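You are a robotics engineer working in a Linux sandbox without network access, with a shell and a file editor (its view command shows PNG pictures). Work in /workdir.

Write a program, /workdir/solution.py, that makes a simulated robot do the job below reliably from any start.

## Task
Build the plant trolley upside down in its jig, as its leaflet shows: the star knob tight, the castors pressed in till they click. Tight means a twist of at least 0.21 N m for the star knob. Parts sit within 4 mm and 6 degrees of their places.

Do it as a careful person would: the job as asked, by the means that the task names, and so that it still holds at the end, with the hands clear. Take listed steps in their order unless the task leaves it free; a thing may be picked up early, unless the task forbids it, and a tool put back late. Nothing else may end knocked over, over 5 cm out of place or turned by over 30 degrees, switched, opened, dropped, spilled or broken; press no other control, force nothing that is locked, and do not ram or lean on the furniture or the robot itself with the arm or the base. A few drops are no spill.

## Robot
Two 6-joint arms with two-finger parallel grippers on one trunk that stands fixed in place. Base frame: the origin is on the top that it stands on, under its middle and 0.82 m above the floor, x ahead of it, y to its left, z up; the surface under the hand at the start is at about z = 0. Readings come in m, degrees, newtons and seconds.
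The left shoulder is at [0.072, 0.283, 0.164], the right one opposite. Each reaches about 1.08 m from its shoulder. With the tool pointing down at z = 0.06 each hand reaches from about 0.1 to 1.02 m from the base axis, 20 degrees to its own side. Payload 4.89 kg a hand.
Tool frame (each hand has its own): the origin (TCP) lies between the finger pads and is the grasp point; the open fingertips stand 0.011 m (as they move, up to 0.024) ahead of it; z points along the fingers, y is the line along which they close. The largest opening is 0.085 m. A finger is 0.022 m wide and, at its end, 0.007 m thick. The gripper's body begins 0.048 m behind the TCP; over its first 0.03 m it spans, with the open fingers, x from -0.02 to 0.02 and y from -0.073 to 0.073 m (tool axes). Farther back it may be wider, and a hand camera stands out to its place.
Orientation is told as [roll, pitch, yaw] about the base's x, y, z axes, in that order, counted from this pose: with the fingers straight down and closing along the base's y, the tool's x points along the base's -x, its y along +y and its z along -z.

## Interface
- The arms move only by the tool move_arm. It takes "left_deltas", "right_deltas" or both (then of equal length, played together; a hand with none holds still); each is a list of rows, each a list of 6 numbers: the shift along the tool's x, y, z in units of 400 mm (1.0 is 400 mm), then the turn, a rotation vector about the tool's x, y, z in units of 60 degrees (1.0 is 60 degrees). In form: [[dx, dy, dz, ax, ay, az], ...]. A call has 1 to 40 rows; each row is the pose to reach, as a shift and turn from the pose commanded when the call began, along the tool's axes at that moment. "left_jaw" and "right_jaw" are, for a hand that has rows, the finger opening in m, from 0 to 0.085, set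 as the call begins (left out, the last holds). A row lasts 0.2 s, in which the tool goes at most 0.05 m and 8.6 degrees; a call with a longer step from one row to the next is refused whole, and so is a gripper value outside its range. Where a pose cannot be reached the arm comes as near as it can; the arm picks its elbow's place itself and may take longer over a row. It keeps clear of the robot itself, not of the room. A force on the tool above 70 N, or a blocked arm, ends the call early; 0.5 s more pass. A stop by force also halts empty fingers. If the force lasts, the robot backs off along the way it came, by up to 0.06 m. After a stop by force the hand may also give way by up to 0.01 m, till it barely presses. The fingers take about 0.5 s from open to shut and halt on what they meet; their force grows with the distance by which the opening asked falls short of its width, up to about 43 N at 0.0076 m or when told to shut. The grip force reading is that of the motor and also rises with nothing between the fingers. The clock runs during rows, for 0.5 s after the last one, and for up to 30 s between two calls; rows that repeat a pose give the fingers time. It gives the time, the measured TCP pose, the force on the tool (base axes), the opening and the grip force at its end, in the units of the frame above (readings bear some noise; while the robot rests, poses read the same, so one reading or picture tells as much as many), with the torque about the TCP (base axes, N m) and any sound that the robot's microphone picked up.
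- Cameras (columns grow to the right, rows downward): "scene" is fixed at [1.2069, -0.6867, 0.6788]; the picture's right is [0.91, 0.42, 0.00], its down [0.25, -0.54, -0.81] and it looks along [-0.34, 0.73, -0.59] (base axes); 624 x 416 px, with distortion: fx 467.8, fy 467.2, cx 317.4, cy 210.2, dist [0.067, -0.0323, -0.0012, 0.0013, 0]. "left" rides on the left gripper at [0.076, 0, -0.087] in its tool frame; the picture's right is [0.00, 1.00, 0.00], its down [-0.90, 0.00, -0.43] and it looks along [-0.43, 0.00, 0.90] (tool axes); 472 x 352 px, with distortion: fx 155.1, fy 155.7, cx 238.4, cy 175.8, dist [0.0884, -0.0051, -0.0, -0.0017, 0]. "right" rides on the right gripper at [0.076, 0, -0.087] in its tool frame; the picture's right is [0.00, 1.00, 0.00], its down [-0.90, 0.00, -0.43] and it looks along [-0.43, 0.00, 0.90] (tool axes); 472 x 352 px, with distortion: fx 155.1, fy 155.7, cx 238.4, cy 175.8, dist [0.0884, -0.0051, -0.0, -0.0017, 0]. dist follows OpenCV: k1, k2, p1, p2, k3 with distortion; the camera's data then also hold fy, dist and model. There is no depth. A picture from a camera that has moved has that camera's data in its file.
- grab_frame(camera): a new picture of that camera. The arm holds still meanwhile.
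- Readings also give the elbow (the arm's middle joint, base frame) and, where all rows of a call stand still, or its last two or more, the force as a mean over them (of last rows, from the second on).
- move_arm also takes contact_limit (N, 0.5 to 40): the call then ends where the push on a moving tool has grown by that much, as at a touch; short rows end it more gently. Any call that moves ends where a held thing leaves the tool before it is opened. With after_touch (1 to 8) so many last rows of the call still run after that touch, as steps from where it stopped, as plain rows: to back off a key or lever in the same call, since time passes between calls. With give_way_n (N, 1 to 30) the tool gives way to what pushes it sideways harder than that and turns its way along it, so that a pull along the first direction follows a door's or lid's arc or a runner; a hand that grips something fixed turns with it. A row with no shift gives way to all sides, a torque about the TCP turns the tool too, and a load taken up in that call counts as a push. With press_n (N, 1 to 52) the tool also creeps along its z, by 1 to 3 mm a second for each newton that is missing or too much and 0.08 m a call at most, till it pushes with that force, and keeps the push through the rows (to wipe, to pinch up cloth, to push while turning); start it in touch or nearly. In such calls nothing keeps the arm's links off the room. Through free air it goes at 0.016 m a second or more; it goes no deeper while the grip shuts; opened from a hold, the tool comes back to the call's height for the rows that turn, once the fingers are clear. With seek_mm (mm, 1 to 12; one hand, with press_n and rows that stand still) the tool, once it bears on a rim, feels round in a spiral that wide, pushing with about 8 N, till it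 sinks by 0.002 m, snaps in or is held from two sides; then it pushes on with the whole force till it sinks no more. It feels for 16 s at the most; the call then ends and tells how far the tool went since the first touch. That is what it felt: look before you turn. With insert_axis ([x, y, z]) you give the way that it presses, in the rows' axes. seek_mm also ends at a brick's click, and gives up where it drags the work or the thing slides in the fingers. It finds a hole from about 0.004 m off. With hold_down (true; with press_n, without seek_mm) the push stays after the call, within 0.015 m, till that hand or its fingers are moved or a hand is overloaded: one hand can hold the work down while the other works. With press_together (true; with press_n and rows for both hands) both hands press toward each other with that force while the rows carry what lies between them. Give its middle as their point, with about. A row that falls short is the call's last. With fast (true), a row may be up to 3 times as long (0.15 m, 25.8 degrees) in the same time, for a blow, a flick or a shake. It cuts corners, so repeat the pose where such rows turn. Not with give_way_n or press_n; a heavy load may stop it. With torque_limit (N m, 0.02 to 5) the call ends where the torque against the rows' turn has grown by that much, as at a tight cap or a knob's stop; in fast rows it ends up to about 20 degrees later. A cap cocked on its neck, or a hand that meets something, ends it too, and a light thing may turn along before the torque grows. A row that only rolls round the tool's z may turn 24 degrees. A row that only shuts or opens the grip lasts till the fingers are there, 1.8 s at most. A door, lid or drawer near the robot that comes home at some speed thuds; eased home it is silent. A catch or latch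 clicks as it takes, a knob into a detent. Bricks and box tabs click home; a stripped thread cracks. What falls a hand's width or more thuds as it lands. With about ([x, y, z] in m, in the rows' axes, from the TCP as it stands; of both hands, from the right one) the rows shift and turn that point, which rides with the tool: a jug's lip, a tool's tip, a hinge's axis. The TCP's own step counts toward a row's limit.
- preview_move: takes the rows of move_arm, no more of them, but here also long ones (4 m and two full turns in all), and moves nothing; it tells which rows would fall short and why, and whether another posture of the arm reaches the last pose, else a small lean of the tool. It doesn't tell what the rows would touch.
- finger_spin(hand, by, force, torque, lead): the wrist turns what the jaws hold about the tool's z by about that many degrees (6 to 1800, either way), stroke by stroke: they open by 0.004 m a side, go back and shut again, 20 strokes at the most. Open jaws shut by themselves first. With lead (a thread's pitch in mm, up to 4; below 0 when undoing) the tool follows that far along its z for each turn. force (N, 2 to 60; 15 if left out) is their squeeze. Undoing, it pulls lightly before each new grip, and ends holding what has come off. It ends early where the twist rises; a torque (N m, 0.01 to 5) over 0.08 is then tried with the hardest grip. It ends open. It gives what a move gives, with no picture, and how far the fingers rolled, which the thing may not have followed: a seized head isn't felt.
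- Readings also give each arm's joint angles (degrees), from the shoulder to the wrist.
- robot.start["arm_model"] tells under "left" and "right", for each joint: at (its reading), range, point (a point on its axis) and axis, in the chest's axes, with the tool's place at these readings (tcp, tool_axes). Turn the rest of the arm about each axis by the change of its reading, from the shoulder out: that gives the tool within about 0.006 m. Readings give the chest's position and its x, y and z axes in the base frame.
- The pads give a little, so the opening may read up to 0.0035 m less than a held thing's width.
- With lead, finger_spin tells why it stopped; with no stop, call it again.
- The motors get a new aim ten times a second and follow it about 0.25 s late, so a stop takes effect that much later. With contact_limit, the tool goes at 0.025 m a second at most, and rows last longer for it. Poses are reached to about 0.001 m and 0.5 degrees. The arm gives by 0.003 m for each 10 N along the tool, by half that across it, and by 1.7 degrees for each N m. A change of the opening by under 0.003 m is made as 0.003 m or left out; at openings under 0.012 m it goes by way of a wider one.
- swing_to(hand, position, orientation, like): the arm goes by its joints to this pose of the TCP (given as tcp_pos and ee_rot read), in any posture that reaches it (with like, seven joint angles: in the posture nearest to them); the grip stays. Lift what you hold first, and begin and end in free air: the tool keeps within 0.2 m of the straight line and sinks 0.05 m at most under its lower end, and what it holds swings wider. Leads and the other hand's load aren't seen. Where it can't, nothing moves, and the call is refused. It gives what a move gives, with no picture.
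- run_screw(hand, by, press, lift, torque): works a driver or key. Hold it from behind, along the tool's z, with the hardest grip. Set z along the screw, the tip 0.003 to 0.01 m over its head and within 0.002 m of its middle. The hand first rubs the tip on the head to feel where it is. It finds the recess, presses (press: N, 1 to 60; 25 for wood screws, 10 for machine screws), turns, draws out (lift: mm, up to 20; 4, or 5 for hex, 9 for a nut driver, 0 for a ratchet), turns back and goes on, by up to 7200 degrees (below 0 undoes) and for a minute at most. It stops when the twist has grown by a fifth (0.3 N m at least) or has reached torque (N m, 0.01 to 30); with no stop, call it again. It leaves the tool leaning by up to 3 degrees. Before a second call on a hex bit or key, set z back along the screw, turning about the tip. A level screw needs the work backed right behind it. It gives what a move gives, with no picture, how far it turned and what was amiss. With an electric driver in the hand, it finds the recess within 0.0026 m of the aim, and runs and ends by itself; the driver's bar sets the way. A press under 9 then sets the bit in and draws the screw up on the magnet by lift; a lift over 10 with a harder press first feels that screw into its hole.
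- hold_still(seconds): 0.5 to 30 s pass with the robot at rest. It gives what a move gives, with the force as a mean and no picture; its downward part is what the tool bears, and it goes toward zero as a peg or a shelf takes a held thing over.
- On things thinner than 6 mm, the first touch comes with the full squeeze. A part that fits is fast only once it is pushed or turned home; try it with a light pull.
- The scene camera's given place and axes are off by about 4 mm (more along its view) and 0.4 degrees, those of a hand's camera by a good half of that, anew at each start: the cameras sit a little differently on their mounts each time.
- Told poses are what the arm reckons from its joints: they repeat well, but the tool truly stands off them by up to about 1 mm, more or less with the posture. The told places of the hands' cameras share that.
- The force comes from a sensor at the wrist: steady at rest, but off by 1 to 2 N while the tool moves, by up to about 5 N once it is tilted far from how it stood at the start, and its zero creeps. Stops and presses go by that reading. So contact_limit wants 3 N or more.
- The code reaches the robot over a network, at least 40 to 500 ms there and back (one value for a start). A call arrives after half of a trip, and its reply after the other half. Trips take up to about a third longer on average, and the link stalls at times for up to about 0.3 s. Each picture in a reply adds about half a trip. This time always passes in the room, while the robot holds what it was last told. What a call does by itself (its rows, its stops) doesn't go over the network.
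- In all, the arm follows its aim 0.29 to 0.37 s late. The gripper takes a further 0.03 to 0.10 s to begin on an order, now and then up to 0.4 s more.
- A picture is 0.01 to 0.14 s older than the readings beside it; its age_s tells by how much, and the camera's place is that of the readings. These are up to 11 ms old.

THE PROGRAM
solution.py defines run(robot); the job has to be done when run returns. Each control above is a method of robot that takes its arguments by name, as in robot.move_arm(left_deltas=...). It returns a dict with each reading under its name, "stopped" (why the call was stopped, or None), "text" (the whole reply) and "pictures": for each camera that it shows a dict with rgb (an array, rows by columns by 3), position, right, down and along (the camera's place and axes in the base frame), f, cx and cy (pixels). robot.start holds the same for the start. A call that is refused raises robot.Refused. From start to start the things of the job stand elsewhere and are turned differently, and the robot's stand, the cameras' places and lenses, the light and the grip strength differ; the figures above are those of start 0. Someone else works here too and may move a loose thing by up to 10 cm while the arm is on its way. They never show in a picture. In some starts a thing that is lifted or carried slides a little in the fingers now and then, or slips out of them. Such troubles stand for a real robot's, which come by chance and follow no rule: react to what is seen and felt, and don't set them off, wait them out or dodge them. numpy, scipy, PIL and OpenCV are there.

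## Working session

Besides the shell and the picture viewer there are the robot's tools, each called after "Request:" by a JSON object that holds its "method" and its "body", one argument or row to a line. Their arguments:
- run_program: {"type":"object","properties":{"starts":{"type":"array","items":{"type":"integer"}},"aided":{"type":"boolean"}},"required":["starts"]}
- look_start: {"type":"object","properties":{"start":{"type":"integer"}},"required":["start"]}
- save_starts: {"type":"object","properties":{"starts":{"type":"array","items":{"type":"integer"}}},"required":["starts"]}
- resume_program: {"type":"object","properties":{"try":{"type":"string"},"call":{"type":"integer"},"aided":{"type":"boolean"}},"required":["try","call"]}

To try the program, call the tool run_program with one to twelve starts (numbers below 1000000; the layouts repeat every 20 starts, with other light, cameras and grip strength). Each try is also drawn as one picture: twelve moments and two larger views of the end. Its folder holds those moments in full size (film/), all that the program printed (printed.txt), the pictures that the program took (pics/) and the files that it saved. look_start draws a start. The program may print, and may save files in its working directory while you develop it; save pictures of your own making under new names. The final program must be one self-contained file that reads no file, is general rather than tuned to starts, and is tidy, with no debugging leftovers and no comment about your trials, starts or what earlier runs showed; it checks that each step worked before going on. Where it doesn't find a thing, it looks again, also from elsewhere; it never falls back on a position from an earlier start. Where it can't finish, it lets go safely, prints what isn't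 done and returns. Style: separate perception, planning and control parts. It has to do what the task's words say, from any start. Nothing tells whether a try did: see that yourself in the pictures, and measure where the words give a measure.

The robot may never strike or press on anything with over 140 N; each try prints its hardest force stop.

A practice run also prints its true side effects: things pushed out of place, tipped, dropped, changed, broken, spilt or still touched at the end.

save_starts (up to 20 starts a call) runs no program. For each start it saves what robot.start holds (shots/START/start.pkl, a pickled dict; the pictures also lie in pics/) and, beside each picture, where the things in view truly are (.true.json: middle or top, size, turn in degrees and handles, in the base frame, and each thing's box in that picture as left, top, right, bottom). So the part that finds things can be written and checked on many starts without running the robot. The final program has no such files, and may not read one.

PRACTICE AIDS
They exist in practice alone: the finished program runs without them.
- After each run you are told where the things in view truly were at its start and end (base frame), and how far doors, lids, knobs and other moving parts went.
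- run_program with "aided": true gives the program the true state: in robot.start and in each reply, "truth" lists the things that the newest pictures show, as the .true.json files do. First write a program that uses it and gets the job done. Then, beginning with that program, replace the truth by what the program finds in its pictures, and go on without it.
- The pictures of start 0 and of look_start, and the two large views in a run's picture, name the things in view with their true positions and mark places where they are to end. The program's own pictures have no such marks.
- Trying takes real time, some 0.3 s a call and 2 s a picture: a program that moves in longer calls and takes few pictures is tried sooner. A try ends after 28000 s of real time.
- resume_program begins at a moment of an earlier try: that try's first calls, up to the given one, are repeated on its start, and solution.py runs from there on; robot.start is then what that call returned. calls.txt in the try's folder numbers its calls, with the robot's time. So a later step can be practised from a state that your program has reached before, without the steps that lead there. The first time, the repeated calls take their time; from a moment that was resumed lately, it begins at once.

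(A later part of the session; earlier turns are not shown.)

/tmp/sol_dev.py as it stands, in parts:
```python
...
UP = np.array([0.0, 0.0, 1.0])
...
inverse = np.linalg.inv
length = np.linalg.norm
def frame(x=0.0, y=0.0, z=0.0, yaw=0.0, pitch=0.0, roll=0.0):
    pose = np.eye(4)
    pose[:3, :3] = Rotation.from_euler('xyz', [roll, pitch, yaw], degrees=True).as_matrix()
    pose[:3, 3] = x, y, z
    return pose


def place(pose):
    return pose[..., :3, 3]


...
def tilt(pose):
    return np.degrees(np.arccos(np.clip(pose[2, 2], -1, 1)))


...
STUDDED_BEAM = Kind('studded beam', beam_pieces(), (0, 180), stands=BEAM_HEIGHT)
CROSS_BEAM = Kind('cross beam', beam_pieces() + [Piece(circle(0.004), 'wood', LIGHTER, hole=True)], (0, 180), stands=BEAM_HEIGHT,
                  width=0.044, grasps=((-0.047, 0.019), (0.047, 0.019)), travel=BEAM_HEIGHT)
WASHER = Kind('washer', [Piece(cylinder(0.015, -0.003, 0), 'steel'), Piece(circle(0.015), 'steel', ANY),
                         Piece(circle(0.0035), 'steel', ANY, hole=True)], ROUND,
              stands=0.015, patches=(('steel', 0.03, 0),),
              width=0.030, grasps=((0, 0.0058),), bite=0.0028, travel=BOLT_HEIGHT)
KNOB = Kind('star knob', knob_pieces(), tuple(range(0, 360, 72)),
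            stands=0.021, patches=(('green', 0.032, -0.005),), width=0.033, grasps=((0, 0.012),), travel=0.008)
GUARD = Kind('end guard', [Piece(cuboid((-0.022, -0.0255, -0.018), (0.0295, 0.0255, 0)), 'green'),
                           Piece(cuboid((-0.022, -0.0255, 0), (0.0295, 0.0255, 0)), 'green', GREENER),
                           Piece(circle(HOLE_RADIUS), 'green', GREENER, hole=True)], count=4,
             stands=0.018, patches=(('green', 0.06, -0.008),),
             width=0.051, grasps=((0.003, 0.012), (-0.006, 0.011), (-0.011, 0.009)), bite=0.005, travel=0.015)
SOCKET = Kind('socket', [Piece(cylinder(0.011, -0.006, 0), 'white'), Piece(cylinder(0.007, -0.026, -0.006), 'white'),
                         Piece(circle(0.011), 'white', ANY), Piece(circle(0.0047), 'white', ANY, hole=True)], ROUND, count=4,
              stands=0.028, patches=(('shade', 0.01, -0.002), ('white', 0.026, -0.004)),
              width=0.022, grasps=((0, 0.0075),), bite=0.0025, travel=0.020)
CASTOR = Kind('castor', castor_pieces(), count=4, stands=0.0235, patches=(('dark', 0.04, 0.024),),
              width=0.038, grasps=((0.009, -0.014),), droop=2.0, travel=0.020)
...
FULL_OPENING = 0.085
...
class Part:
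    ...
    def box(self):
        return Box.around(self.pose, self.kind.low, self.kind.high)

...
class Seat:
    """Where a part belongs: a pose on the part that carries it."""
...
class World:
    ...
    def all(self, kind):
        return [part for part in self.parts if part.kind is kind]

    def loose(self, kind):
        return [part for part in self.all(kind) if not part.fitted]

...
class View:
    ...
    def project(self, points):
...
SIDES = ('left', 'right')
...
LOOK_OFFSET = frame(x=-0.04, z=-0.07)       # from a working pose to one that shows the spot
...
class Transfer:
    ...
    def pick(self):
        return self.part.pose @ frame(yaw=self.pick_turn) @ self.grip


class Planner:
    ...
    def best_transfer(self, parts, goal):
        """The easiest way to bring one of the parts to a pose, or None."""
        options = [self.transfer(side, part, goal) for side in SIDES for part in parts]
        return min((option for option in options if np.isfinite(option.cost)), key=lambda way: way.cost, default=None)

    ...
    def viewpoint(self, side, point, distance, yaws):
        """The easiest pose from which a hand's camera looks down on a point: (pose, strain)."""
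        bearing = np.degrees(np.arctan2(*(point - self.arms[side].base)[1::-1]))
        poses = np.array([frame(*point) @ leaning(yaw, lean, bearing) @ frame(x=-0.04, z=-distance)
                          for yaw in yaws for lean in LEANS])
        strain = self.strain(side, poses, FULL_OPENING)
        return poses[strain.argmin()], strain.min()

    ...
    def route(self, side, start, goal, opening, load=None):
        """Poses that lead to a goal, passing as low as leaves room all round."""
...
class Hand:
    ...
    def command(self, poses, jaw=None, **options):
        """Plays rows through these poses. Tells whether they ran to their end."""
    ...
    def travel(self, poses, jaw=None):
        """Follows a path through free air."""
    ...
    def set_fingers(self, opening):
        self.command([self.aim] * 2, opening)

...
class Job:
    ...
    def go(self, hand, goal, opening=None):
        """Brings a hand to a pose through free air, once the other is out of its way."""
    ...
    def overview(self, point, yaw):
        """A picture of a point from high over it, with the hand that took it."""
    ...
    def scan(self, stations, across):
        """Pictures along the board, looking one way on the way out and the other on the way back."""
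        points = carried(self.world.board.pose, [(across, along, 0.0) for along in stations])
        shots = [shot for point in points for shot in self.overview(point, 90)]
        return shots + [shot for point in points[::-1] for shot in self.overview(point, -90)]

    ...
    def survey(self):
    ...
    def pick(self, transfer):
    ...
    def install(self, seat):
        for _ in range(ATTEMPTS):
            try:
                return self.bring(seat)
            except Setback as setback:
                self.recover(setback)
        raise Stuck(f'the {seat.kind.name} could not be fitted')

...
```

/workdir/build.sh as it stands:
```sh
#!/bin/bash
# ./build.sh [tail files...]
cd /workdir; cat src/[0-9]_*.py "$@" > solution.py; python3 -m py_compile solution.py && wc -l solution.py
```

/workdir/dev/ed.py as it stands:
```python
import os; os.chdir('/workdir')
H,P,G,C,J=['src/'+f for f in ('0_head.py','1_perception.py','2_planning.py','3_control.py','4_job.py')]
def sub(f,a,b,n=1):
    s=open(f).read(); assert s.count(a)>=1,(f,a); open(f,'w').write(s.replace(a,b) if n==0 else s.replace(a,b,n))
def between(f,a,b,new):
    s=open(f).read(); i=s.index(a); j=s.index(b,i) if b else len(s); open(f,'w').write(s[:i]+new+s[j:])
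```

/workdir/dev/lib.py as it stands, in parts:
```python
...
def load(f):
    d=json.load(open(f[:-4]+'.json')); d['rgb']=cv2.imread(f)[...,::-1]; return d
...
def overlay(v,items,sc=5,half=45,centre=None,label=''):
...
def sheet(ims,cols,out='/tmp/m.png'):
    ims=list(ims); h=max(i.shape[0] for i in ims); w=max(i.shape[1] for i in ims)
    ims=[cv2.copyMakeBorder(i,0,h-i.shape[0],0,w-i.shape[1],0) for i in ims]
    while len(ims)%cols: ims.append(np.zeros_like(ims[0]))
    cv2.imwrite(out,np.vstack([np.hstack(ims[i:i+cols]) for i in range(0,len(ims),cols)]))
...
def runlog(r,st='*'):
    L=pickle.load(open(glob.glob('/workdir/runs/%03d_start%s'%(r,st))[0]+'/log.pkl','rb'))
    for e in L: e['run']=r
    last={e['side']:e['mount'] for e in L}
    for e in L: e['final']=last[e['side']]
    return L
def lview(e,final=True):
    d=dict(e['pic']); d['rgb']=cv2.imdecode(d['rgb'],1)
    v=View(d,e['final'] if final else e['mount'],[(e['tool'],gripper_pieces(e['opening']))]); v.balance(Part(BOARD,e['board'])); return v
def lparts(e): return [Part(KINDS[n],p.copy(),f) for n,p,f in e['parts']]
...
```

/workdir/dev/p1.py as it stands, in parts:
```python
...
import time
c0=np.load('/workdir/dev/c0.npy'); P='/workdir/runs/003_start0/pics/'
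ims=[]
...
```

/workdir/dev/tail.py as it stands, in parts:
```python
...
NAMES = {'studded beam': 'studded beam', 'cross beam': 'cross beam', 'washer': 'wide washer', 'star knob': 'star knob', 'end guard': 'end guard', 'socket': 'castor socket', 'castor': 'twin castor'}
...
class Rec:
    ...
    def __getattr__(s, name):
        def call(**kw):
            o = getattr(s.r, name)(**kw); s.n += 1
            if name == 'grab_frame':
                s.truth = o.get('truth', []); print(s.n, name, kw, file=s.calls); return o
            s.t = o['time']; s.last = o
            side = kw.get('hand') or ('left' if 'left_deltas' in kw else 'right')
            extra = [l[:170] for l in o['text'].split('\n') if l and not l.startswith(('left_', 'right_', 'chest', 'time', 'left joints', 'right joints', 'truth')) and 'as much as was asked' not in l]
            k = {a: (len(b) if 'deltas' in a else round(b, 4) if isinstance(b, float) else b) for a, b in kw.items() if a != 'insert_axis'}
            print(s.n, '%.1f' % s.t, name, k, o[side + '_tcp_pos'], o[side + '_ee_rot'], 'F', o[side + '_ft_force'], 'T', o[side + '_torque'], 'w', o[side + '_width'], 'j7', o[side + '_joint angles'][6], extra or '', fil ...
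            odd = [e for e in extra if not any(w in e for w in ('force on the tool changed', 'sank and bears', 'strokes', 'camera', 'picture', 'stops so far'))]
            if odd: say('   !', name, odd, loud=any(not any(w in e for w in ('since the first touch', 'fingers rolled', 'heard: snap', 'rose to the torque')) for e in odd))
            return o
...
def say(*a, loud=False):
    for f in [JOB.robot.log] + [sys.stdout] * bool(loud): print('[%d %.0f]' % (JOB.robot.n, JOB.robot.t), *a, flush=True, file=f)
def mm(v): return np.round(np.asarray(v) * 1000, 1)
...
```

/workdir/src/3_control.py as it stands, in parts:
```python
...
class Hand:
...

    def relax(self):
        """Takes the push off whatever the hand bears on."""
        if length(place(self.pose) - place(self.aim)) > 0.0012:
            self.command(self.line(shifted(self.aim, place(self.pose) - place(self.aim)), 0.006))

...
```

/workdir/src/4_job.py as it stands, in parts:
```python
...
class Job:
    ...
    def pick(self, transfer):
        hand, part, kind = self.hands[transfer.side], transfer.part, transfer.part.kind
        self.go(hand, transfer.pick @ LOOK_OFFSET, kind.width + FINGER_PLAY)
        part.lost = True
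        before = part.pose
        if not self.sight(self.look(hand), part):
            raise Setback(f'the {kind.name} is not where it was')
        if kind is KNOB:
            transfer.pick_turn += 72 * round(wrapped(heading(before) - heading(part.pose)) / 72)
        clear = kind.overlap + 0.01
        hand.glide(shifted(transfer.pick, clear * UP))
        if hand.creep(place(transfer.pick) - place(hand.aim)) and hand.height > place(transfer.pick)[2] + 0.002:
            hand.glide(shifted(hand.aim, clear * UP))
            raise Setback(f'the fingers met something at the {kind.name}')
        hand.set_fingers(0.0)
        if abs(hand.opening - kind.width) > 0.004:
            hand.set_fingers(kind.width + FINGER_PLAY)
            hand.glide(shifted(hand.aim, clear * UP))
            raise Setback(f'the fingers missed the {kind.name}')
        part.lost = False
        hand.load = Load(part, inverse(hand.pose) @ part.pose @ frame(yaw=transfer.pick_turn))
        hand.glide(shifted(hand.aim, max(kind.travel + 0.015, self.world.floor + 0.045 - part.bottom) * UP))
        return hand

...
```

View /workdir/start0/pics/000_scene.png

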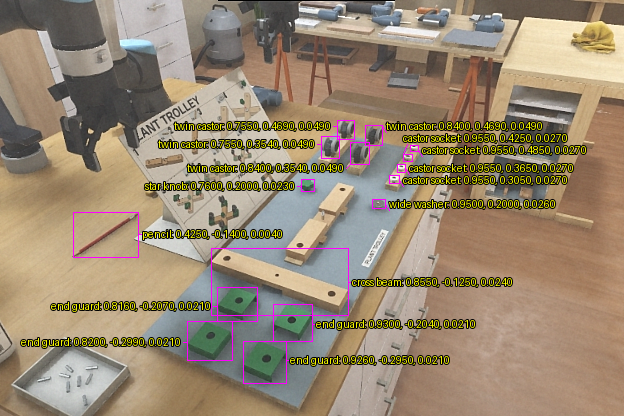

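```bash
cd /workdir; sed -n '94,100p;172,178p;200,207p' runs/014_start100/trace.txt | cut -c1-330; echo; cat runs/014_start100/printed.txt | tail -30 | cut -c1-300; ls runs/014_start100; ls runs/014_start100/film
```

```text
94 grab_frame {'camera': 'right'}
95 397.3 move_arm {'right_deltas': 4} [0.8305, -0.2079, 0.0641] [0.3, 0.0, 0.2] F [0.7, -0.4, 0.1] T [0.06, 0.11, 0.02] w 0.0695 j7 5.5 
96 399.4 move_arm {'right_deltas': 6, 'contact_limit': 5.0} [0.8305, -0.2079, 0.0425] [0.3, 0.1, 0.2] F [0.7, 0.9, -0.3] T [-0.14, 0.1, 0.03] w 0.0695 j7 5.5 
97 401.6 move_arm {'right_deltas': 2, 'right_jaw': 0.0} [0.8305, -0.2079, 0.0428] [0.3, 0.1, 0.2] F [0.9, 0.8, 0.3] T [-0.13, 0.13, 0.04] w 0.0512 j7 5.5 
98 403.1 move_arm {'right_deltas': 3} [0.8304, -0.2077, 0.0874] [0.3, 0.1, 0.2] F [0.6, 0.3, -0.4] T [-0.03, 0.07, 0.02] w 0.0512 j7 5.5 
99 405.1 move_arm {'right_deltas': 6} [0.7583, -0.01, 0.0726] [-0.1, 0.4, 45.1] F [0.8, -0.5, 0.0] T [0.04, 0.1, 0.01] w 0.0 j7 -24.1 ['stopped in row 6 (right hand): the held thing left the tool; the commanded pose is now the measured one']
100 407.7 move_arm {'right_deltas': 8} [0.7599, -0.3014, 0.2021] [-0.1, 0.0, 0.0] F [1.8, 0.7, -0.5] T [-0.1, 0.26, 0.0] w 0.0 j7 -1.2 
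172 grab_frame {'camera': 'right'}
173 549.6 move_arm {'right_deltas': 4} [0.9238, -0.2959, 0.0629] [-0.1, -8.1, 0.1] F [0.8, 0.0, -0.1] T [0.01, 0.09, 0.0] w 0.0692 j7 -0.7 
174 551.7 move_arm {'right_deltas': 6, 'contact_limit': 5.0} [0.9234, -0.2959, 0.0395] [-0.1, -8.0, 0.1] F [0.6, 0.3, 0.0] T [-0.04, 0.05, -0.01] w 0.0692 j7 -0.8 
175 553.9 move_arm {'right_deltas': 2, 'right_jaw': 0.0} [0.9235, -0.296, 0.0399] [-0.1, -8.0, 0.1] F [0.7, -0.1, 0.3] T [-0.01, 0.08, -0.01] w 0.0512 j7 -0.8 
176 555.4 move_arm {'right_deltas': 3} [0.9236, -0.2961, 0.0849] [-0.1, -8.0, 0.1] F [0.8, -0.5, -0.8] T [0.06, 0.11, 0.01] w 0.0512 j7 -0.8 
177 557.9 move_arm {'right_deltas': 13} [0.8836, -0.1208, 0.108] [0.3, -5.9, 53.6] F [0.9, -0.2, 0.1] T [0.05, 0.1, 0.02] w 0.0 j7 -43.4 ['stopped in row 8 (right hand): the held thing left the tool; the commanded pose is now the measured one']
178 560.1 move_arm {'right_deltas': 6, 'right_jaw': 0.085} [0.8628, -0.085, 0.1923] [-7.7, -2.7, 90.0] F [0.7, -0.4, -0.1] T [0.07, 0.08, 0.02] w 0.0852 j7 -76.2 
200 603.6 move_arm {'left_deltas': 20, 'left_jaw': 0.04} [0.8849, 0.3531, 0.1185] [-4.4, 17.9, 135.8] F [-0.8, -0.1, 0.8] T [0.01, -0.09, 0.06] w 0.0399 j7 130.0 
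201 604.9 move_arm {'left_deltas': 2} [0.8977, 0.3404, 0.1113] [0.0, 19.9, 150.0] F [-0.5, -0.4, 0.7] T [0.06, -0.04, 0.06] w 0.0399 j7 144.5 
202 grab_frame {'camera': 'left'}
203 607.1 move_arm {'left_deltas': 4} [0.9507, 0.3093, 0.0763] [0.0, 19.9, 149.9] F [-1.2, -0.3, 0.7] T [0.06, -0.15, 0.08] w 0.0399 j7 147.0 
204 609.0 move_arm {'left_deltas': 5, 'contact_limit': 5.0} [0.9507, 0.3092, 0.0591] [0.0, 20.0, 149.9] F [-0.6, -0.3, 0.9] T [0.06, -0.05, 0.06] w 0.0399 j7 147.0 
205 610.5 move_arm {'left_deltas': 2, 'left_jaw': 0.0} [0.9507, 0.3097, 0.0641] [-0.1, 20.6, 149.9] F [-0.7, 0.0, 5.9] T [-0.03, -0.05, 0.07] w 0.024 j7 147.0 ['stops so far: 1, the hardest at 70 N', 'stopped in row 1 (left hand): the force on the tool passed its limit at 70 N (the readings are from after the stop); the commande
206 612.0 move_arm {'left_deltas': 3} [0.949, 0.3095, 0.1064] [-0.1, 20.5, 149.9] F [-1.0, -0.1, 0.4] T [0.01, -0.13, 0.07] w 0.0236 j7 147.0 ['stops so far: 1, the hardest at 70 N']
207 614.0 move_arm {'left_deltas': 5} [0.9211, 0.1399, 0.1199] [0.1, 20.4, 135.8] F [-0.5, 0.2, 1.0] T [0.0, -0.05, 0.05] w 0.0236 j7 143.7 ['stops so far: 1, the hardest at 70 N']

[240 664]    ! move_arm ['stops so far: 1, the hardest at 70 N']
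[241 667]    ! move_arm ['stops so far: 1, the hardest at 70 N']
[242 668]    ! move_arm ['stops so far: 1, the hardest at 70 N']
[243 669]    ! move_arm ['stops so far: 1, the hardest at 70 N']
[244 671]    ! move_arm ['stops so far: 1, the hardest at 70 N']
[246 674]    ! move_arm ['stops so far: 1, the hardest at 70 N']
[248 676]    ! move_arm ['stops so far: 1, the hardest at 70 N']
[249 678]    ! move_arm ['stops so far: 1, the hardest at 70 N']
[250 680]    ! move_arm ['stops so far: 1, the hardest at 70 N']
[251 682]    ! move_arm ['stops so far: 1, the hardest at 70 N']
[252 685]    ! move_arm ['stops so far: 1, the hardest at 70 N']
[254 687]    ! move_arm ['stops so far: 1, the hardest at 70 N']
[255 689]    ! move_arm ['stops so far: 1, the hardest at 70 N']
[256 692]    ! move_arm ['stops so far: 1, the hardest at 70 N']
[257 693]    ! move_arm ['stops so far: 1, the hardest at 70 N']
[258 694]    ! move_arm ['stops so far: 1, the hardest at 70 N']
[259 696]    ! move_arm ['stops so far: 1, the hardest at 70 N']
[261 700]    ! move_arm ['stops so far: 1, the hardest at 70 N']
[263 702]    ! move_arm ['stops so far: 1, the hardest at 70 N']
[264 705]    ! move_arm ['stops so far: 1, the hardest at 70 N']
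[265 708]    ! move_arm ['stops so far: 1, the hardest at 70 N']
[266 709]    ! move_arm ['stops so far: 1, the hardest at 70 N']
[267 714]    ! move_arm ['stops so far: 1, the hardest at 70 N']
[268 719]    ! move_arm ['stops so far: 1, the hardest at 70 N']
[269 721]    ! move_arm ['stops so far: 1, the hardest at 70 N']
[270 721] sight socket False 0.00 moved [0. 0. 0.] 0.0 true-est [-115.   112.8   -0. ] dyaw 0 dtilt 0
[270 721] recover: the seat for the castor was not seen
Trying again: the seat for the castor was not seen.
[270 721] FAILED Stuck('the seat for the castor was not seen')
[273 721] real 1042 s
calls.txt
film
film.png
log.pkl
log.txt
pics
printed.txt
solution.py
trace.txt
00_0s.png
01_19s.png
02_55s.png
03_78s.png
04_136s.png
05_162s.png
06_202s.png
07_353s.png
08_451s.png
09_530s.png
10_654s.png
11_723s.png
```

```bash
cd /workdir; tail -25 runs/014_start101/log.txt | cut -c1-260; tail -22 runs/014_start101/trace.txt | cut -c1-330
```

```text
[279 701] sight socket True 1.00 moved [1.3 0.1 0. ] 0.0 true-est [ 0.7  0.1 -0. ] dyaw 0 dtilt -0
[281 704] hover miss [-0.3  0.7  0.2] [ 0.2 -0.  -0.2] lean 0
[282 707] lowered [-0.   0.5  1.1]
[288 713]    ! move_arm ['heard: snap']
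[288 713] press True F [-4.1  1.8 30.7] sank 1.7
[293 718] sight castor True 0.93 moved [-0.6 -0.   0. ] 0.6 true-est [ 1.5 -1.   0.8] dyaw -1 dtilt -0
[293 718] == pick castor left [838.1 341.4  35.5]
[296 725] sight castor True 0.92 moved [ 1.2 -1.4  0. ] 1.5 true-est [1.9 0.5 0.8] dyaw -1 dtilt 0
[300 734] gripped w 0.0384
[302 738] held castor 0.79 shift [-1.3  0.5 -0.1] turn [ 0. -0.  0.] true-est [-0.5  0.2  0.7] dyaw 1 dtilt 2
[302 738] sight socket True 1.00 moved [-0.6 -1.4  0. ] -0.0 true-est [ 1.7 -0.7 -0. ] dyaw 0 dtilt -0
[304 741] hover miss [-0.  -0.1 -0. ] [0.2 0.  0. ] lean 0
[306 747]    ! move_arm ['the left tool went since the first touch: [0.0015, -0.0006, -0.0183]']
[306 747] lowered [ 2.  -0.9  1. ]
[310 751]    ! move_arm ['heard: snap']
[310 751] press True F [-2.7  3.7 21. ] sank 1.6
[315 757] sight castor True 0.64 moved [ 0.6 -0.1  0. ] 0.7 true-est [ 1.2 -0.4  0.8] dyaw 0 dtilt -0
[315 757] == pick castor left [753.7 340.2  35.5]
[317 761] sight castor True 0.92 moved [0.6 0.4 0. ] 0.0 true-est [ 1.6 -0.2  0.8] dyaw 0 dtilt 0
[321 769] gripped w 0.038
[323 772] held castor 0.33 shift [0. 0. 0.] turn [-0.  0. -0.] true-est [ -0.1   0.9 -22.4] dyaw -0 dtilt 5
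[323 772] sight socket True 1.00 moved [-0. -1.  0.] -0.0 true-est [ 1.5 -0.4 -0. ] dyaw 0 dtilt -0
[325 776] recover: the left hand fell short
[325 776] FAILED Stuck('the left hand fell short')
[328 776] real 1172 s
307 748.2 move_arm {'left_deltas': 1} [0.7291, 0.0886, 0.0819] [-0.4, -1.5, -0.3] F [-1.3, 0.8, 6.8] T [-0.05, 0.07, 0.05] w 0.0384 j7 15.7 
308 749.2 move_arm {'left_deltas': 1} [0.7289, 0.0888, 0.0817] [-0.4, -1.5, -0.3] F [-3.1, 1.6, 12.4] T [-0.07, 0.03, 0.05] w 0.0384 j7 15.7 
309 750.2 move_arm {'left_deltas': 1} [0.7288, 0.0888, 0.0814] [-0.4, -1.9, -0.3] F [-3.6, 0.5, 17.6] T [0.04, -0.11, 0.04] w 0.0384 j7 15.7 
310 751.2 move_arm {'left_deltas': 1} [0.7284, 0.089, 0.0807] [-0.5, -1.6, -0.1] F [-2.7, 3.7, 21.0] T [-0.11, 0.11, 0.12] w 0.038 j7 15.8 ['heard: snap']
311 752.5 move_arm {'left_deltas': 2} [0.7285, 0.089, 0.0808] [-0.5, -1.5, -0.1] F [0.0, 0.5, 1.7] T [-0.18, -0.09, 0.13] w 0.038 j7 15.8 
312 754.0 move_arm {'left_deltas': 2, 'left_jaw': 0.056} [0.7285, 0.0889, 0.0805] [-0.3, -1.1, -0.2] F [0.5, 0.0, -0.3] T [0.02, 0.08, 0.04] w 0.0557 j7 15.8 
313 755.4 move_arm {'left_deltas': 3} [0.7284, 0.0893, 0.1249] [-0.3, -1.1, -0.2] F [0.0, -0.2, -0.7] T [0.05, 0.01, 0.01] w 0.0557 j7 15.8 
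314 756.7 move_arm {'left_deltas': 2} [0.7689, 0.0907, 0.1512] [-0.1, 0.2, -0.2] F [0.0, 0.0, -0.1] T [0.01, 0.01, 0.04] w 0.0557 j7 14.8 
315 grab_frame {'camera': 'left'}
316 760.8 move_arm {'left_deltas': 14, 'left_jaw': 0.056} [0.754, 0.411, 0.1325] [0.0, 13.9, 89.9] F [0.4, 1.1, 0.4] T [-0.11, 0.07, 0.02] w 0.0557 j7 74.4 
317 grab_frame {'camera': 'left'}
318 762.6 move_arm {'left_deltas': 3} [0.7549, 0.3551, 0.1159] [0.0, 13.7, 89.8] F [0.3, 1.4, 0.1] T [-0.19, 0.09, 0.03] w 0.0557 j7 79.0 
319 765.6 move_arm {'left_deltas': 11, 'contact_limit': 5.0} [0.755, 0.3556, 0.0746] [0.0, 13.8, 89.8] F [0.6, 0.6, 0.5] T [-0.03, 0.09, 0.04] w 0.0557 j7 78.9 
320 767.4 move_arm {'left_deltas': 2, 'left_jaw': 0.0} [0.7547, 0.3557, 0.0748] [-0.3, 14.0, 89.8] F [2.9, -0.8, 2.5] T [-0.14, 0.01, 0.08] w 0.038 j7 78.9 
321 768.8 move_arm {'left_deltas': 3} [0.7547, 0.3557, 0.1158] [-0.1, 13.8, 89.8] F [0.5, 0.9, -0.7] T [-0.1, 0.1, 0.0] w 0.038 j7 78.9 
322 772.5 move_arm {'left_deltas': 14} [0.8544, 0.0418, 0.1451] [-0.4, 12.1, 90.1] F [0.2, 1.0, 0.2] T [-0.1, 0.04, 0.06] w 0.038 j7 104.0 
323 grab_frame {'camera': 'left'}
324 774.5 move_arm {'left_deltas': 4} [0.8552, -0.0108, 0.122] [-0.4, 11.4, 90.2] F [-1.4, 7.2, 9.8] T [0.22, 0.19, 0.03] w 0.038 j7 107.6 
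325 775.5 move_arm {'left_deltas': 1} [0.8553, -0.0119, 0.1219] [-0.5, 11.7, 90.1] F [-3.7, 7.7, 25.7] T [0.15, 0.42, 0.0] w 0.038 j7 107.5 
326 grab_frame {'camera': 'left'}
327 grab_frame {'camera': 'right'}
328 grab_frame {'camera': 'scene'}
```

```bash
cd /workdir; cat dev/p6.py dev/q6.py; cat runs/014_start102/log.txt | cut -c1-250; python3 - <<'E'
import json,glob
f=sorted(glob.glob('/workdir/start0/pics/*.true.json'))
print(f)
import pickle
L=pickle.load(open('/workdir/runs/014_start101/log.pkl','rb'))
print(L[-1]['truth'][:3]); print(L[-1]['tag'], len(L))
E
nproc; free -g
```

```text
from lib import *
r=int(sys.argv[1]); mode=sys.argv[2]; L=runlog(r); ims=[]
for e in L:
    P=lparts(e)
    if mode=='held' and e['load']:
        v=lview(e); p=P[e['load'][0]]; guess=e['tool']@e['load'][1]
        pivot=frame(*place(e['tool']@frame(z=0.015)))@shifted(e['tool'],-place(e['tool']))
        q,m=fit([v],p.kind,guess,(0.003,0.002,0.0003,0.2,0.5,0.3),pivot)
        d=mm(place(inverse(e['tool'])@q)-place(e['load'][1]))
        ims.append(overlay(v,[(p.kind,q)],*((1,200) if p.kind is CROSS_BEAM else (4,50)),label='%d %s %.2f %s'%(e['n'],p.kind.name[:6],m,d)))
    if mode==e['tag'] and not e['load']:
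        v=lview(e); p=P[e['part']]; v=v.among([o for o in P if o is not p])
        q,m=fit([v],p.kind,sweep(v,p.kind,p.pose,0.005,range(0,72,8) if p.kind is KNOB else (0,)),LEVEL_SPREAD)
        ims.append(overlay(v,[(p.kind,q)],*((1,200) if p.kind is CROSS_BEAM else (5,40)),label='%d %s %.2f %s'%(e['n'],p.kind.name[:6],m,mm(place(q)-place(p.pose)))))
sheet(ims,5)
from lib import *
import time
from p4 import world
T=world(0.59,0.1)
for st in map(int,sys.argv[2:]):
    L=[e for e in runlog(int(sys.argv[1]),st) if e['n']<45][:14]
    e=L[0]; W=World(Part(BOARD,e['board']),Part(LEAFLET,e['leaflet'])); views=[lview(x,False) for x in L]
    t0=time.time(); marks=find_marks(views[:8],W); print(st,'marks',len(marks),[(k.name[0],round(min(length(place(p)-place(q.pose@frame(x=x))) for q in T.parts for x in((-0.115,0.115) if 'beam' in q.kind.name else (0,)))*1000)) for k,p in marks],'%.0fs'%(time.time()-t0))
    for side in SIDES:
        m=calibrate([v for v,x in zip(views,L) if x['side']==side],marks); print('  ',side,mm(m[0][:3]),np.degrees(m[0][3:]).round(2),m[1:])
    views=views[:8]
    old=W.board.pose; W.board.pose=fit_sheet(views,BOARD,old); W.leaflet.pose=W.board.pose@inverse(old)@W.leaflet.pose
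    l2=fit([v for v in views],LEAFLET,W.leaflet.pose,(0.004,0.004,0,0,0,1),reaches=(4.,3.,2.))
    print('   board',mm(place(old)),mm(place(W.board.pose)),'leaf',mm(place(W.leaflet.pose)),mm(place(l2[0])),round(heading(l2[0]),1),round(l2[1],2))
    for k in LOOSE_KINDS:
        t0=time.time(); f=find_parts(views,k,W); s=''
        for p,m in f:
            t=min([q for q in T.parts if q.kind is k or (k is CROSS_BEAM and q.kind is STUDDED_BEAM)],key=lambda q:length(place(q.pose)-place(p)))
            d=length(place(t.pose)-place(p)); dy=0 if k.turns is ROUND or k is KNOB else abs((heading(p)-heading(t.pose)+180/len(k.turns))%(360/len(k.turns))-180/len(k.turns))
            s+=' %.2f%s'%(m,'#%d'%T.parts.index(t) if d<0.008 and dy<10 else '!!(%.0f,%.0f)'%(d*1000,dy))
        print('   %-10s %.0fs'%(k.name,time.time()-t0),s)
[27 59] mount [ 1.  -1.3  2.1] [0.09, 0.11, 0.07] (26, 0.1091666697074345)
[34 75] mount [ 1.4 -2.1 -0.5] [0.06, 0.04, 0.02] (3, 0.0026361955702327577)
[34 75] stock False [('studded beam', [0.855, 0.088], 90), ('cross beam', [0.855, -0.125], 0), ('washer', [0.945, 0.198], 0), ('star knob', [0.76, 0.198], 0), ('end guard', [0.821, -0.209], 180), ('end guard', [0.821, -0.296], -90), ('end guard', [0.
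[58 143] stock True [('studded beam', [0.855, 0.088], 90), ('cross beam', [0.855, -0.125], 0), ('washer', [0.945, 0.198], 0), ('star knob', [0.76, 0.198], 0), ('end guard', [0.821, -0.209], 180), ('end guard', [0.821, -0.296], -90), ('end guard', [0.
[58 143] board [852.2  89.2  12. ] leaflet [678.6  70.2   0. ] 0.9
[58 143] == pick cross beam right [ 855.3 -125.    36. ]
[61 182] sight cross beam True 0.96 moved [-0.2 -0.9  0. ] 0.0 true-est [-0.2  1.  -0. ] dyaw -0 dtilt 0
[65 189] gripped w 0.0441
[67 191] held cross beam 0.92 shift [ 0.7  2.1 -0.1] turn [ 0.  -0.1  0.2] true-est [-0.5  1.3  0.8] dyaw 0 dtilt -0
[67 191] sight studded beam True 0.65 moved [1.1 1.  0. ] -0.2 true-est [-0.6  0.7 -0. ] dyaw -0 dtilt -0
[69 194] hover miss [-0.6  0.4  0.3] [-0.2  0.1 -0.2] lean 4
[71 201]    ! move_arm ['the right tool went since the first touch: [0.0004, -0.0017, -0.0115]']
[71 201] lowered [ 0.6 -1.4 -0. ]
[75 205] sight cross beam True 1.00 moved [-0.2 -0.7  0. ] 0.5 true-est [ 0.6  0.4 -0. ] dyaw -1 dtilt -0
[75 205] == pick washer left [945.2 197.8  27. ]
[79 216] sight washer True 0.70 moved [1.5 1.4 0. ] 0.0 true-est [3.3 0.8 0.5] dyaw 0 dtilt -0
[83 222] gripped w 0.0275
[85 224] held washer 0.24 shift [0. 0. 0.] turn [-0. -0.  0.] true-est [ 1.9 -1.7  1. ] dyaw 0 dtilt 1
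[85 224] sight studded beam False 0.49 moved [0. 0. 0.] 0.0 true-est [-0.6 -0.3 -0. ] dyaw -0 dtilt -0
[85 224] recover: the seat for the washer was not seen
[85 224] FAILED Stuck('the seat for the washer was not seen')
[88 224] real 397 s
[]
[{'name': 'cross beam', 'centre': [0.855, 0.089, 0.024], 'size': [0.28, 0.044, 0.024], 'yaw': -180.0, 'tilt': 0, 'foot_top_z': [0.012, 0.036]}, {'name': 'wide washer', 'centre': [0.855, 0.089, 0.037], 'size': [0.03, 0.03, 0.003], 'yaw': 66.0, 'tilt': 0, 'foot_top_z': [0.036, 0.039]}, {'name': 'end guard', 'centre': [0.856, -0.031, 0.03], 'size': [0.052, 0.051, 0.018], 'yaw': -89.0, 'tilt': 0, 'foot_top_z': [0.021, 0.039]}]
put 60
2
               total        used        free      shared  buff/cache   available
Mem:               3           0           3           0           0           3
Swap:              0           0           0
```

```bash
cd /workdir; cat > dev/tail_drop.py <<'E'

def _build(self):
    rng = np.random.default_rng(DROP_SEED)
    self.survey(); W = self.world
    studded = W.all(STUDDED_BEAM)[0]
    cross = self.install(Seat(CROSS_BEAM, studded, frame(yaw=90)))
    c = place(studded.pose)
    ends = [c + (0, 0.115, 0), c + (-0.115, 0, 0), c + (0, -0.115, 0), c + (0.115, 0, 0)]
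    jobs = [(k, e) for k in (CASTOR, SOCKET) for e in ends] + [(KNOB, c), (WASHER, c), (GUARD, ends[1]), (GUARD, ends[2])]
    done = []
    for kind, end in jobs:
        try:
            parts = [p for p in W.loose(kind) if p not in done]
            tr = self.planner.best_transfer(parts, frame(*end[:2], 0.045))
            if tr is None: say('no transfer', kind.name, loud=True); continue
            done.append(tr.part)
            hand = self.pick(tr); part = tr.part
            look = frame(*end[:2], 0.045, yaw=tr.seat_turn) @ inverse(hand.load.hold) @ LOOK_OFFSET
            path = self.planner.route(hand.side, hand.aim, look, hand.opening, hand.load)
            k = int(rng.integers(max(1, len(path) // 3), max(2, len(path) - 1)))
            hand.travel(path[:k]); hold = hand.load.hold; hand.load = None
            rest = path[k:k + 4]
            at = hand.pose @ hold
            hand.command(rest, kind.width + 0.008)
            part.pose = frame(*place(at)[:2], W.floor + kind.stands)
            pt = place(at) * (1, 1, 0) + UP * W.floor
            self.overview(pt, 90); self.overview(pt, -90)
            known = [place(p.box.pose) for p in W.parts if p is not part]
            ts = [t for t in self.robot.truth if t['name'] == NAMES[kind.name] and min(length(np.array(t['centre']) - q) for q in known) > 0.012]
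            say('DROP', kind.name, 'from', mm(place(at)), 'lean %.0f' % (180 - tilt(hand.pose)), ts, loud=True)
            if not ts: continue
            t = min(ts, key=lambda t: length(np.array(t['centre']) - pt))
            part.pose = frame(*t['centre'], yaw=t['yaw']) @ frame(*-(kind.low + kind.high) / 2)
            for yaw in (100, 0, -100):
                opts = {s: self.planner.viewpoint(s, np.array(t['centre']), 0.09, [yaw]) for s in SIDES}
                side = min(SIDES, key=lambda s: opts[s][1] + (s != hand.side) * 3)
                if np.isfinite(opts[side][1]):
                    self.go(self.hands[side], opts[side][0], FULL_OPENING); self.closeup(self.hands[side], part)
        except Setback as e:
            say('setback', e, loud=True)
            for h in self.hands.values(): h.load = None
    self.scan((-0.36, -0.2, 0.0, 0.2, 0.36), -0.02)
def _closeup(self, hand, part): return self.look(hand)
_closeup.__code__ = _closeup.__code__.replace(co_name='closeup')
Job.closeup = _closeup
Job.build = _build
DROP_SEED = 1
E
python3 - <<'E'
import sys; sys.path.insert(0,'/workdir/dev')
from ed import *
sub(J,"""        hand.set_fingers(0.0)
        if abs(hand.opening - kind.width) > 0.004:""","""        if not hand.grasp(kind.width):""")
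sub(C,"""    def relax(self):""","""    def grasp(self, width):
        \"\"\"Shuts the fingers softly, then hard. Tells whether they hold something of that width.\"\"\"
        shut = self.command([self.aim] * 2, width - 0.002) and self.command([self.aim] * 2, 0.0)
        return shut and abs(self.opening - width) < 0.004

    def relax(self):""")
sub('dev/tail.py',"odd = [e for e in extra if not any(w in e for w in ('force on the tool changed', 'sank and bears', 'strokes', 'camera', 'picture', 'stops so far'))]","odd = [e for e in extra if not any(w in e for w in ('force on the tool changed', 'sank and bears', 'strokes', 'camera', 'picture', 'stops so far'))]")
E
grep -n "stops so far" dev/tail.py | cut -c1-100; ./build.sh dev/tail.py dev/tail_drop.py
```

```text
24:            odd = [e for e in extra if not any(w in e for w in ('force on the tool changed', 'san
1519 solution.py
```

Request:
{"method": "run_program", "body": {
  "starts": [104],
  "aided": true
}}

```text
start 104: the program ran to its end; ended at 692 s after 343 calls; force stops 0; side effects: none; picture: runs/015_start104/film.png
truly, at the start (base frame, m): cross beam middle [0.855, -0.125, 0.024], turned 180.0 degrees; wide washer middle [0.95, 0.2, 0.026], turned 90.0 degrees; end guard middle [0.926, -0.295, 0.021], turned 180.0 degrees; castor socket middle [0.955, 0.305, 0.027], turned 90.0 degrees; end guard middle [0.93, -0.204, 0.021], turned 90.0 degrees; castor socket middle [0.955, 0.365, 0.027], turned 90.0 degrees; end guard middle [0.82, -0.299, 0.021], turned -90.0 degrees; castor socket middle [0.955, 0.425, 0.027], turned 90.0 degrees; end guard middle [0.816, -0.207, 0.021], turned 180.0 degrees; castor socket middle [0.955, 0.485, 0.027], turned 90.0 degrees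; star knob middle [0.76, 0.2, 0.023], turned 90.0 degrees; twin castor middle [0.755, 0.354, 0.049], turned 90.0 degrees; twin castor middle [0.755, 0.469, 0.049], turned 90.0 degrees; twin castor middle [0.84, 0.354, 0.049], turned 90.0 degrees; twin castor middle [0.84, 0.469, 0.049], turned 90.0 degrees; trolley leaflet middle [0.591, 0.123, 0.133], turned 91.0 degrees
truly, at the end (base frame, m): cross beam middle [0.854, 0.089, 0.024], turned 180.0 degrees; wide washer middle [0.896, 0.167, 0.018], turned 22.0 degrees; end guard middle [0.926, -0.295, 0.021], turned 180.0 degrees; castor socket middle [0.924, 0.152, 0.021], turned -159.0 degrees; end guard middle [0.93, -0.204, 0.021], turned 90.0 degrees; castor socket middle [0.841, 0.052, 0.049], turned 58.0 degrees; end guard middle [0.714, 0.027, 0.021], turned 8.0 degrees; castor socket middle [0.996, 0.424, 0.025], turned 88.0 degrees; end guard middle [0.82, -0.104, 0.021], turned -101.0 degrees; castor socket middle [0.878, 0.371, 0.025], turned 83.0 degrees; star knob middle [0.79, 0.145, 0.023], turned 82.0 degrees; twin castor middle [0.982, 0.18, 0.036], turned -15.0 degrees; twin castor middle [0.882, 0.269, 0.032], turned -38.0 degrees; twin castor middle [0.893, 0.036, 0.032], turned 16.0 degrees; twin castor middle [0.836, 0.277, 0.031], turned -30.0 degrees; shelf pin middle [0.667, -0.415, 0.005], turned 31.0 degrees
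truly, parts that move: island right top drawer slides from 0 (shut) to 351 (open) mm: 0 at the start, 0 to 0 on the way, 0 at the end; island left top drawer slides from 0 (shut) to 351 (open) mm: 0 at the start, 0 to 0 on the way, 0 at the end
[64 160]    ! move_arm ['heard: thud']
[69 170] DROP castor from [832.7 309.1 136.5] lean 0 [{'name': 'twin castor', 'centre': [0.872, 0.268, 0.032], 'size': [0.044, 0.038, 0.066], 'yaw': -59.0, 'tilt': 85, 'foot_top_z': [0.008, 0.057]}]
[86 204]    ! move_arm ['heard: thud']
[91 214] DROP castor from [801.3 243.  136.5] lean 0 [{'name': 'twin castor', 'centre': [0.836, 0.276, 0.031], 'size': [0.044, 0.038, 0.066], 'yaw': -30.0, 'tilt': 90, 'foot_top_z': [0.012, 0.05]}]
[113 258] DROP castor from [807.3  29.4 115.8] lean 0 [{'name': 'twin castor', 'centre': [0.893, 0.036, 0.032], 'size': [0.044, 0.038, 0.066], 'yaw': 16.0, 'tilt': 83, 'foot_top_z': [0.006, 0.058]}]
[135 304] DROP castor from [891.3  89.2 116. ] lean 8 [{'name': 'twin castor', 'centre': [0.978, 0.179, 0.036], 'size': [0.044, 0.038, 0.066], 'yaw': -6.0, 'tilt': 118, 'foot_top_z': [0.002, 0.071]}]
[157 346] DROP socket from [953.5 428.2 102.7] lean 8 [{'name': 'castor socket', 'centre': [0.996, 0.424, 0.025], 'size': [0.023, 0.022, 0.026], 'yaw': 88.0, 'tilt': 180, 'foot_top_z': [0.012, 0.038]}]
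[179 388] DROP socket from [892.5 396.1 104.8] lean 0 [{'name': 'castor socket', 'centre': [0.878, 0.371, 0.025], 'size': [0.023, 0.022, 0.026], 'yaw': 83.0, 'tilt': 0, 'foot_top_z': [0.012, 0.038]}]
[201 431] DROP socket from [840.6  55.1 122.1] lean 4 [{'name': 'castor socket', 'centre': [0.841, 0.052, 0.049], 'size': [0.023, 0.022, 0.026], 'yaw': 58.0, 'tilt': 0, 'foot_top_z': [0.036, 0.062]}]
[223 473] DROP socket from [928.5 196.   88.4] lean 8 [{'name': 'castor socket', 'centre': [0.911, 0.177, 0.021], 'size': [0.023, 0.022, 0.026], 'yaw': 114.0, 'tilt': 77, 'foot_top_z': [0.003, 0.039]}]
[245 511] DROP star knob from [785.6 183.   87.3] lean 0 [{'name': 'star knob', 'centre': [0.79, 0.145, 0.023], 'size': [0.033, 0.031, 0.021], 'yaw': 82.0, 'tilt': 180, 'foot_top_z': [0.012, 0.033]}]
[267 549] DROP washer from [903.5 176.   80.8] lean 4 [{'name': 'wide washer', 'centre': [0.896, 0.167, 0.018], 'size': [0.03, 0.03, 0.003], 'yaw': 22.0, 'tilt': 20, 'foot_top_z': [0.01, 0.026]}]
[291 599] DROP end guard from [719.4  23.4 107.6] lean 0 [{'name': 'end guard', 'centre': [0.714, 0.027, 0.021], 'size': [0.052, 0.051, 0.018], 'yaw': 8.0, 'tilt': 0, 'foot_top_z': [0.012, 0.03]}]
[312 636] DROP end guard from [ 816.2 -115.8   97.2] lean 0 [{'name': 'end guard', 'centre': [0.82, -0.104, 0.021], 'size': [0.052, 0.051, 0.018], 'yaw': -101.0, 'tilt': 0, 'foot_top_z': [0.012, 0.03]}]
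[343 692] real 708 s
```

```bash
cd /workdir/dev; cat > r1.py <<'E'
from lib import *
L=runlog(15); print(len(L),[e['tag'][:3] for e in L])
ims=[]
for e in L:
    if e['tag']=='closeup':
        v=lview(e); im=np.clip(v.rgb,0,255).astype(np.uint8)[...,::-1]
        p=lparts(e)[e['part']]; c=v.project(place(p.box.pose)[None])[0].round().astype(int)
        ims.append(overlay(v,[],2,60,centre=c,label='%d %s'%(e['n'],p.kind.name)))
sheet(ims,6)
E
python3 r1.py
```

```text
99 ['ove', 'ove', 'ove', 'ove', 'ove', 'ove', 'ove', 'ove', 'cal', 'cal', 'cal', 'cal', 'cal', 'cal', 'pic', 'put', 'put', 'pic', 'ove', 'ove', 'clo', 'clo', 'clo', 'pic', 'ove', 'ove', 'clo', 'clo', 'clo', 'pic', 'ove', 'ove', 'clo', 'clo', 'clo', 'pic', 'ove', 'ove', 'clo', 'clo', 'clo', 'pic', 'ove', 'ove', 'clo', 'clo', 'clo', 'pic', 'ove', 'ove', 'clo', 'clo', 'clo', 'pic', 'ove', 'ove', 'clo', 'clo', 'clo', 'pic', 'ove', 'ove', 'clo', 'clo', 'clo', 'pic', 'ove', 'ove', 'clo', 'clo', 'clo', 'pic', 'ove', 'ove', 'clo', 'clo', 'clo', 'pic', 'ove', 'ove', 'clo', 'clo', 'clo', 'pic', 'ove', 'ove', 'clo', 'clo', 'clo', 'ove', 'ove', 'ove', 'ove', 'ove', 'ove', 'ove', 'ove', 'ove', 'ove']
```

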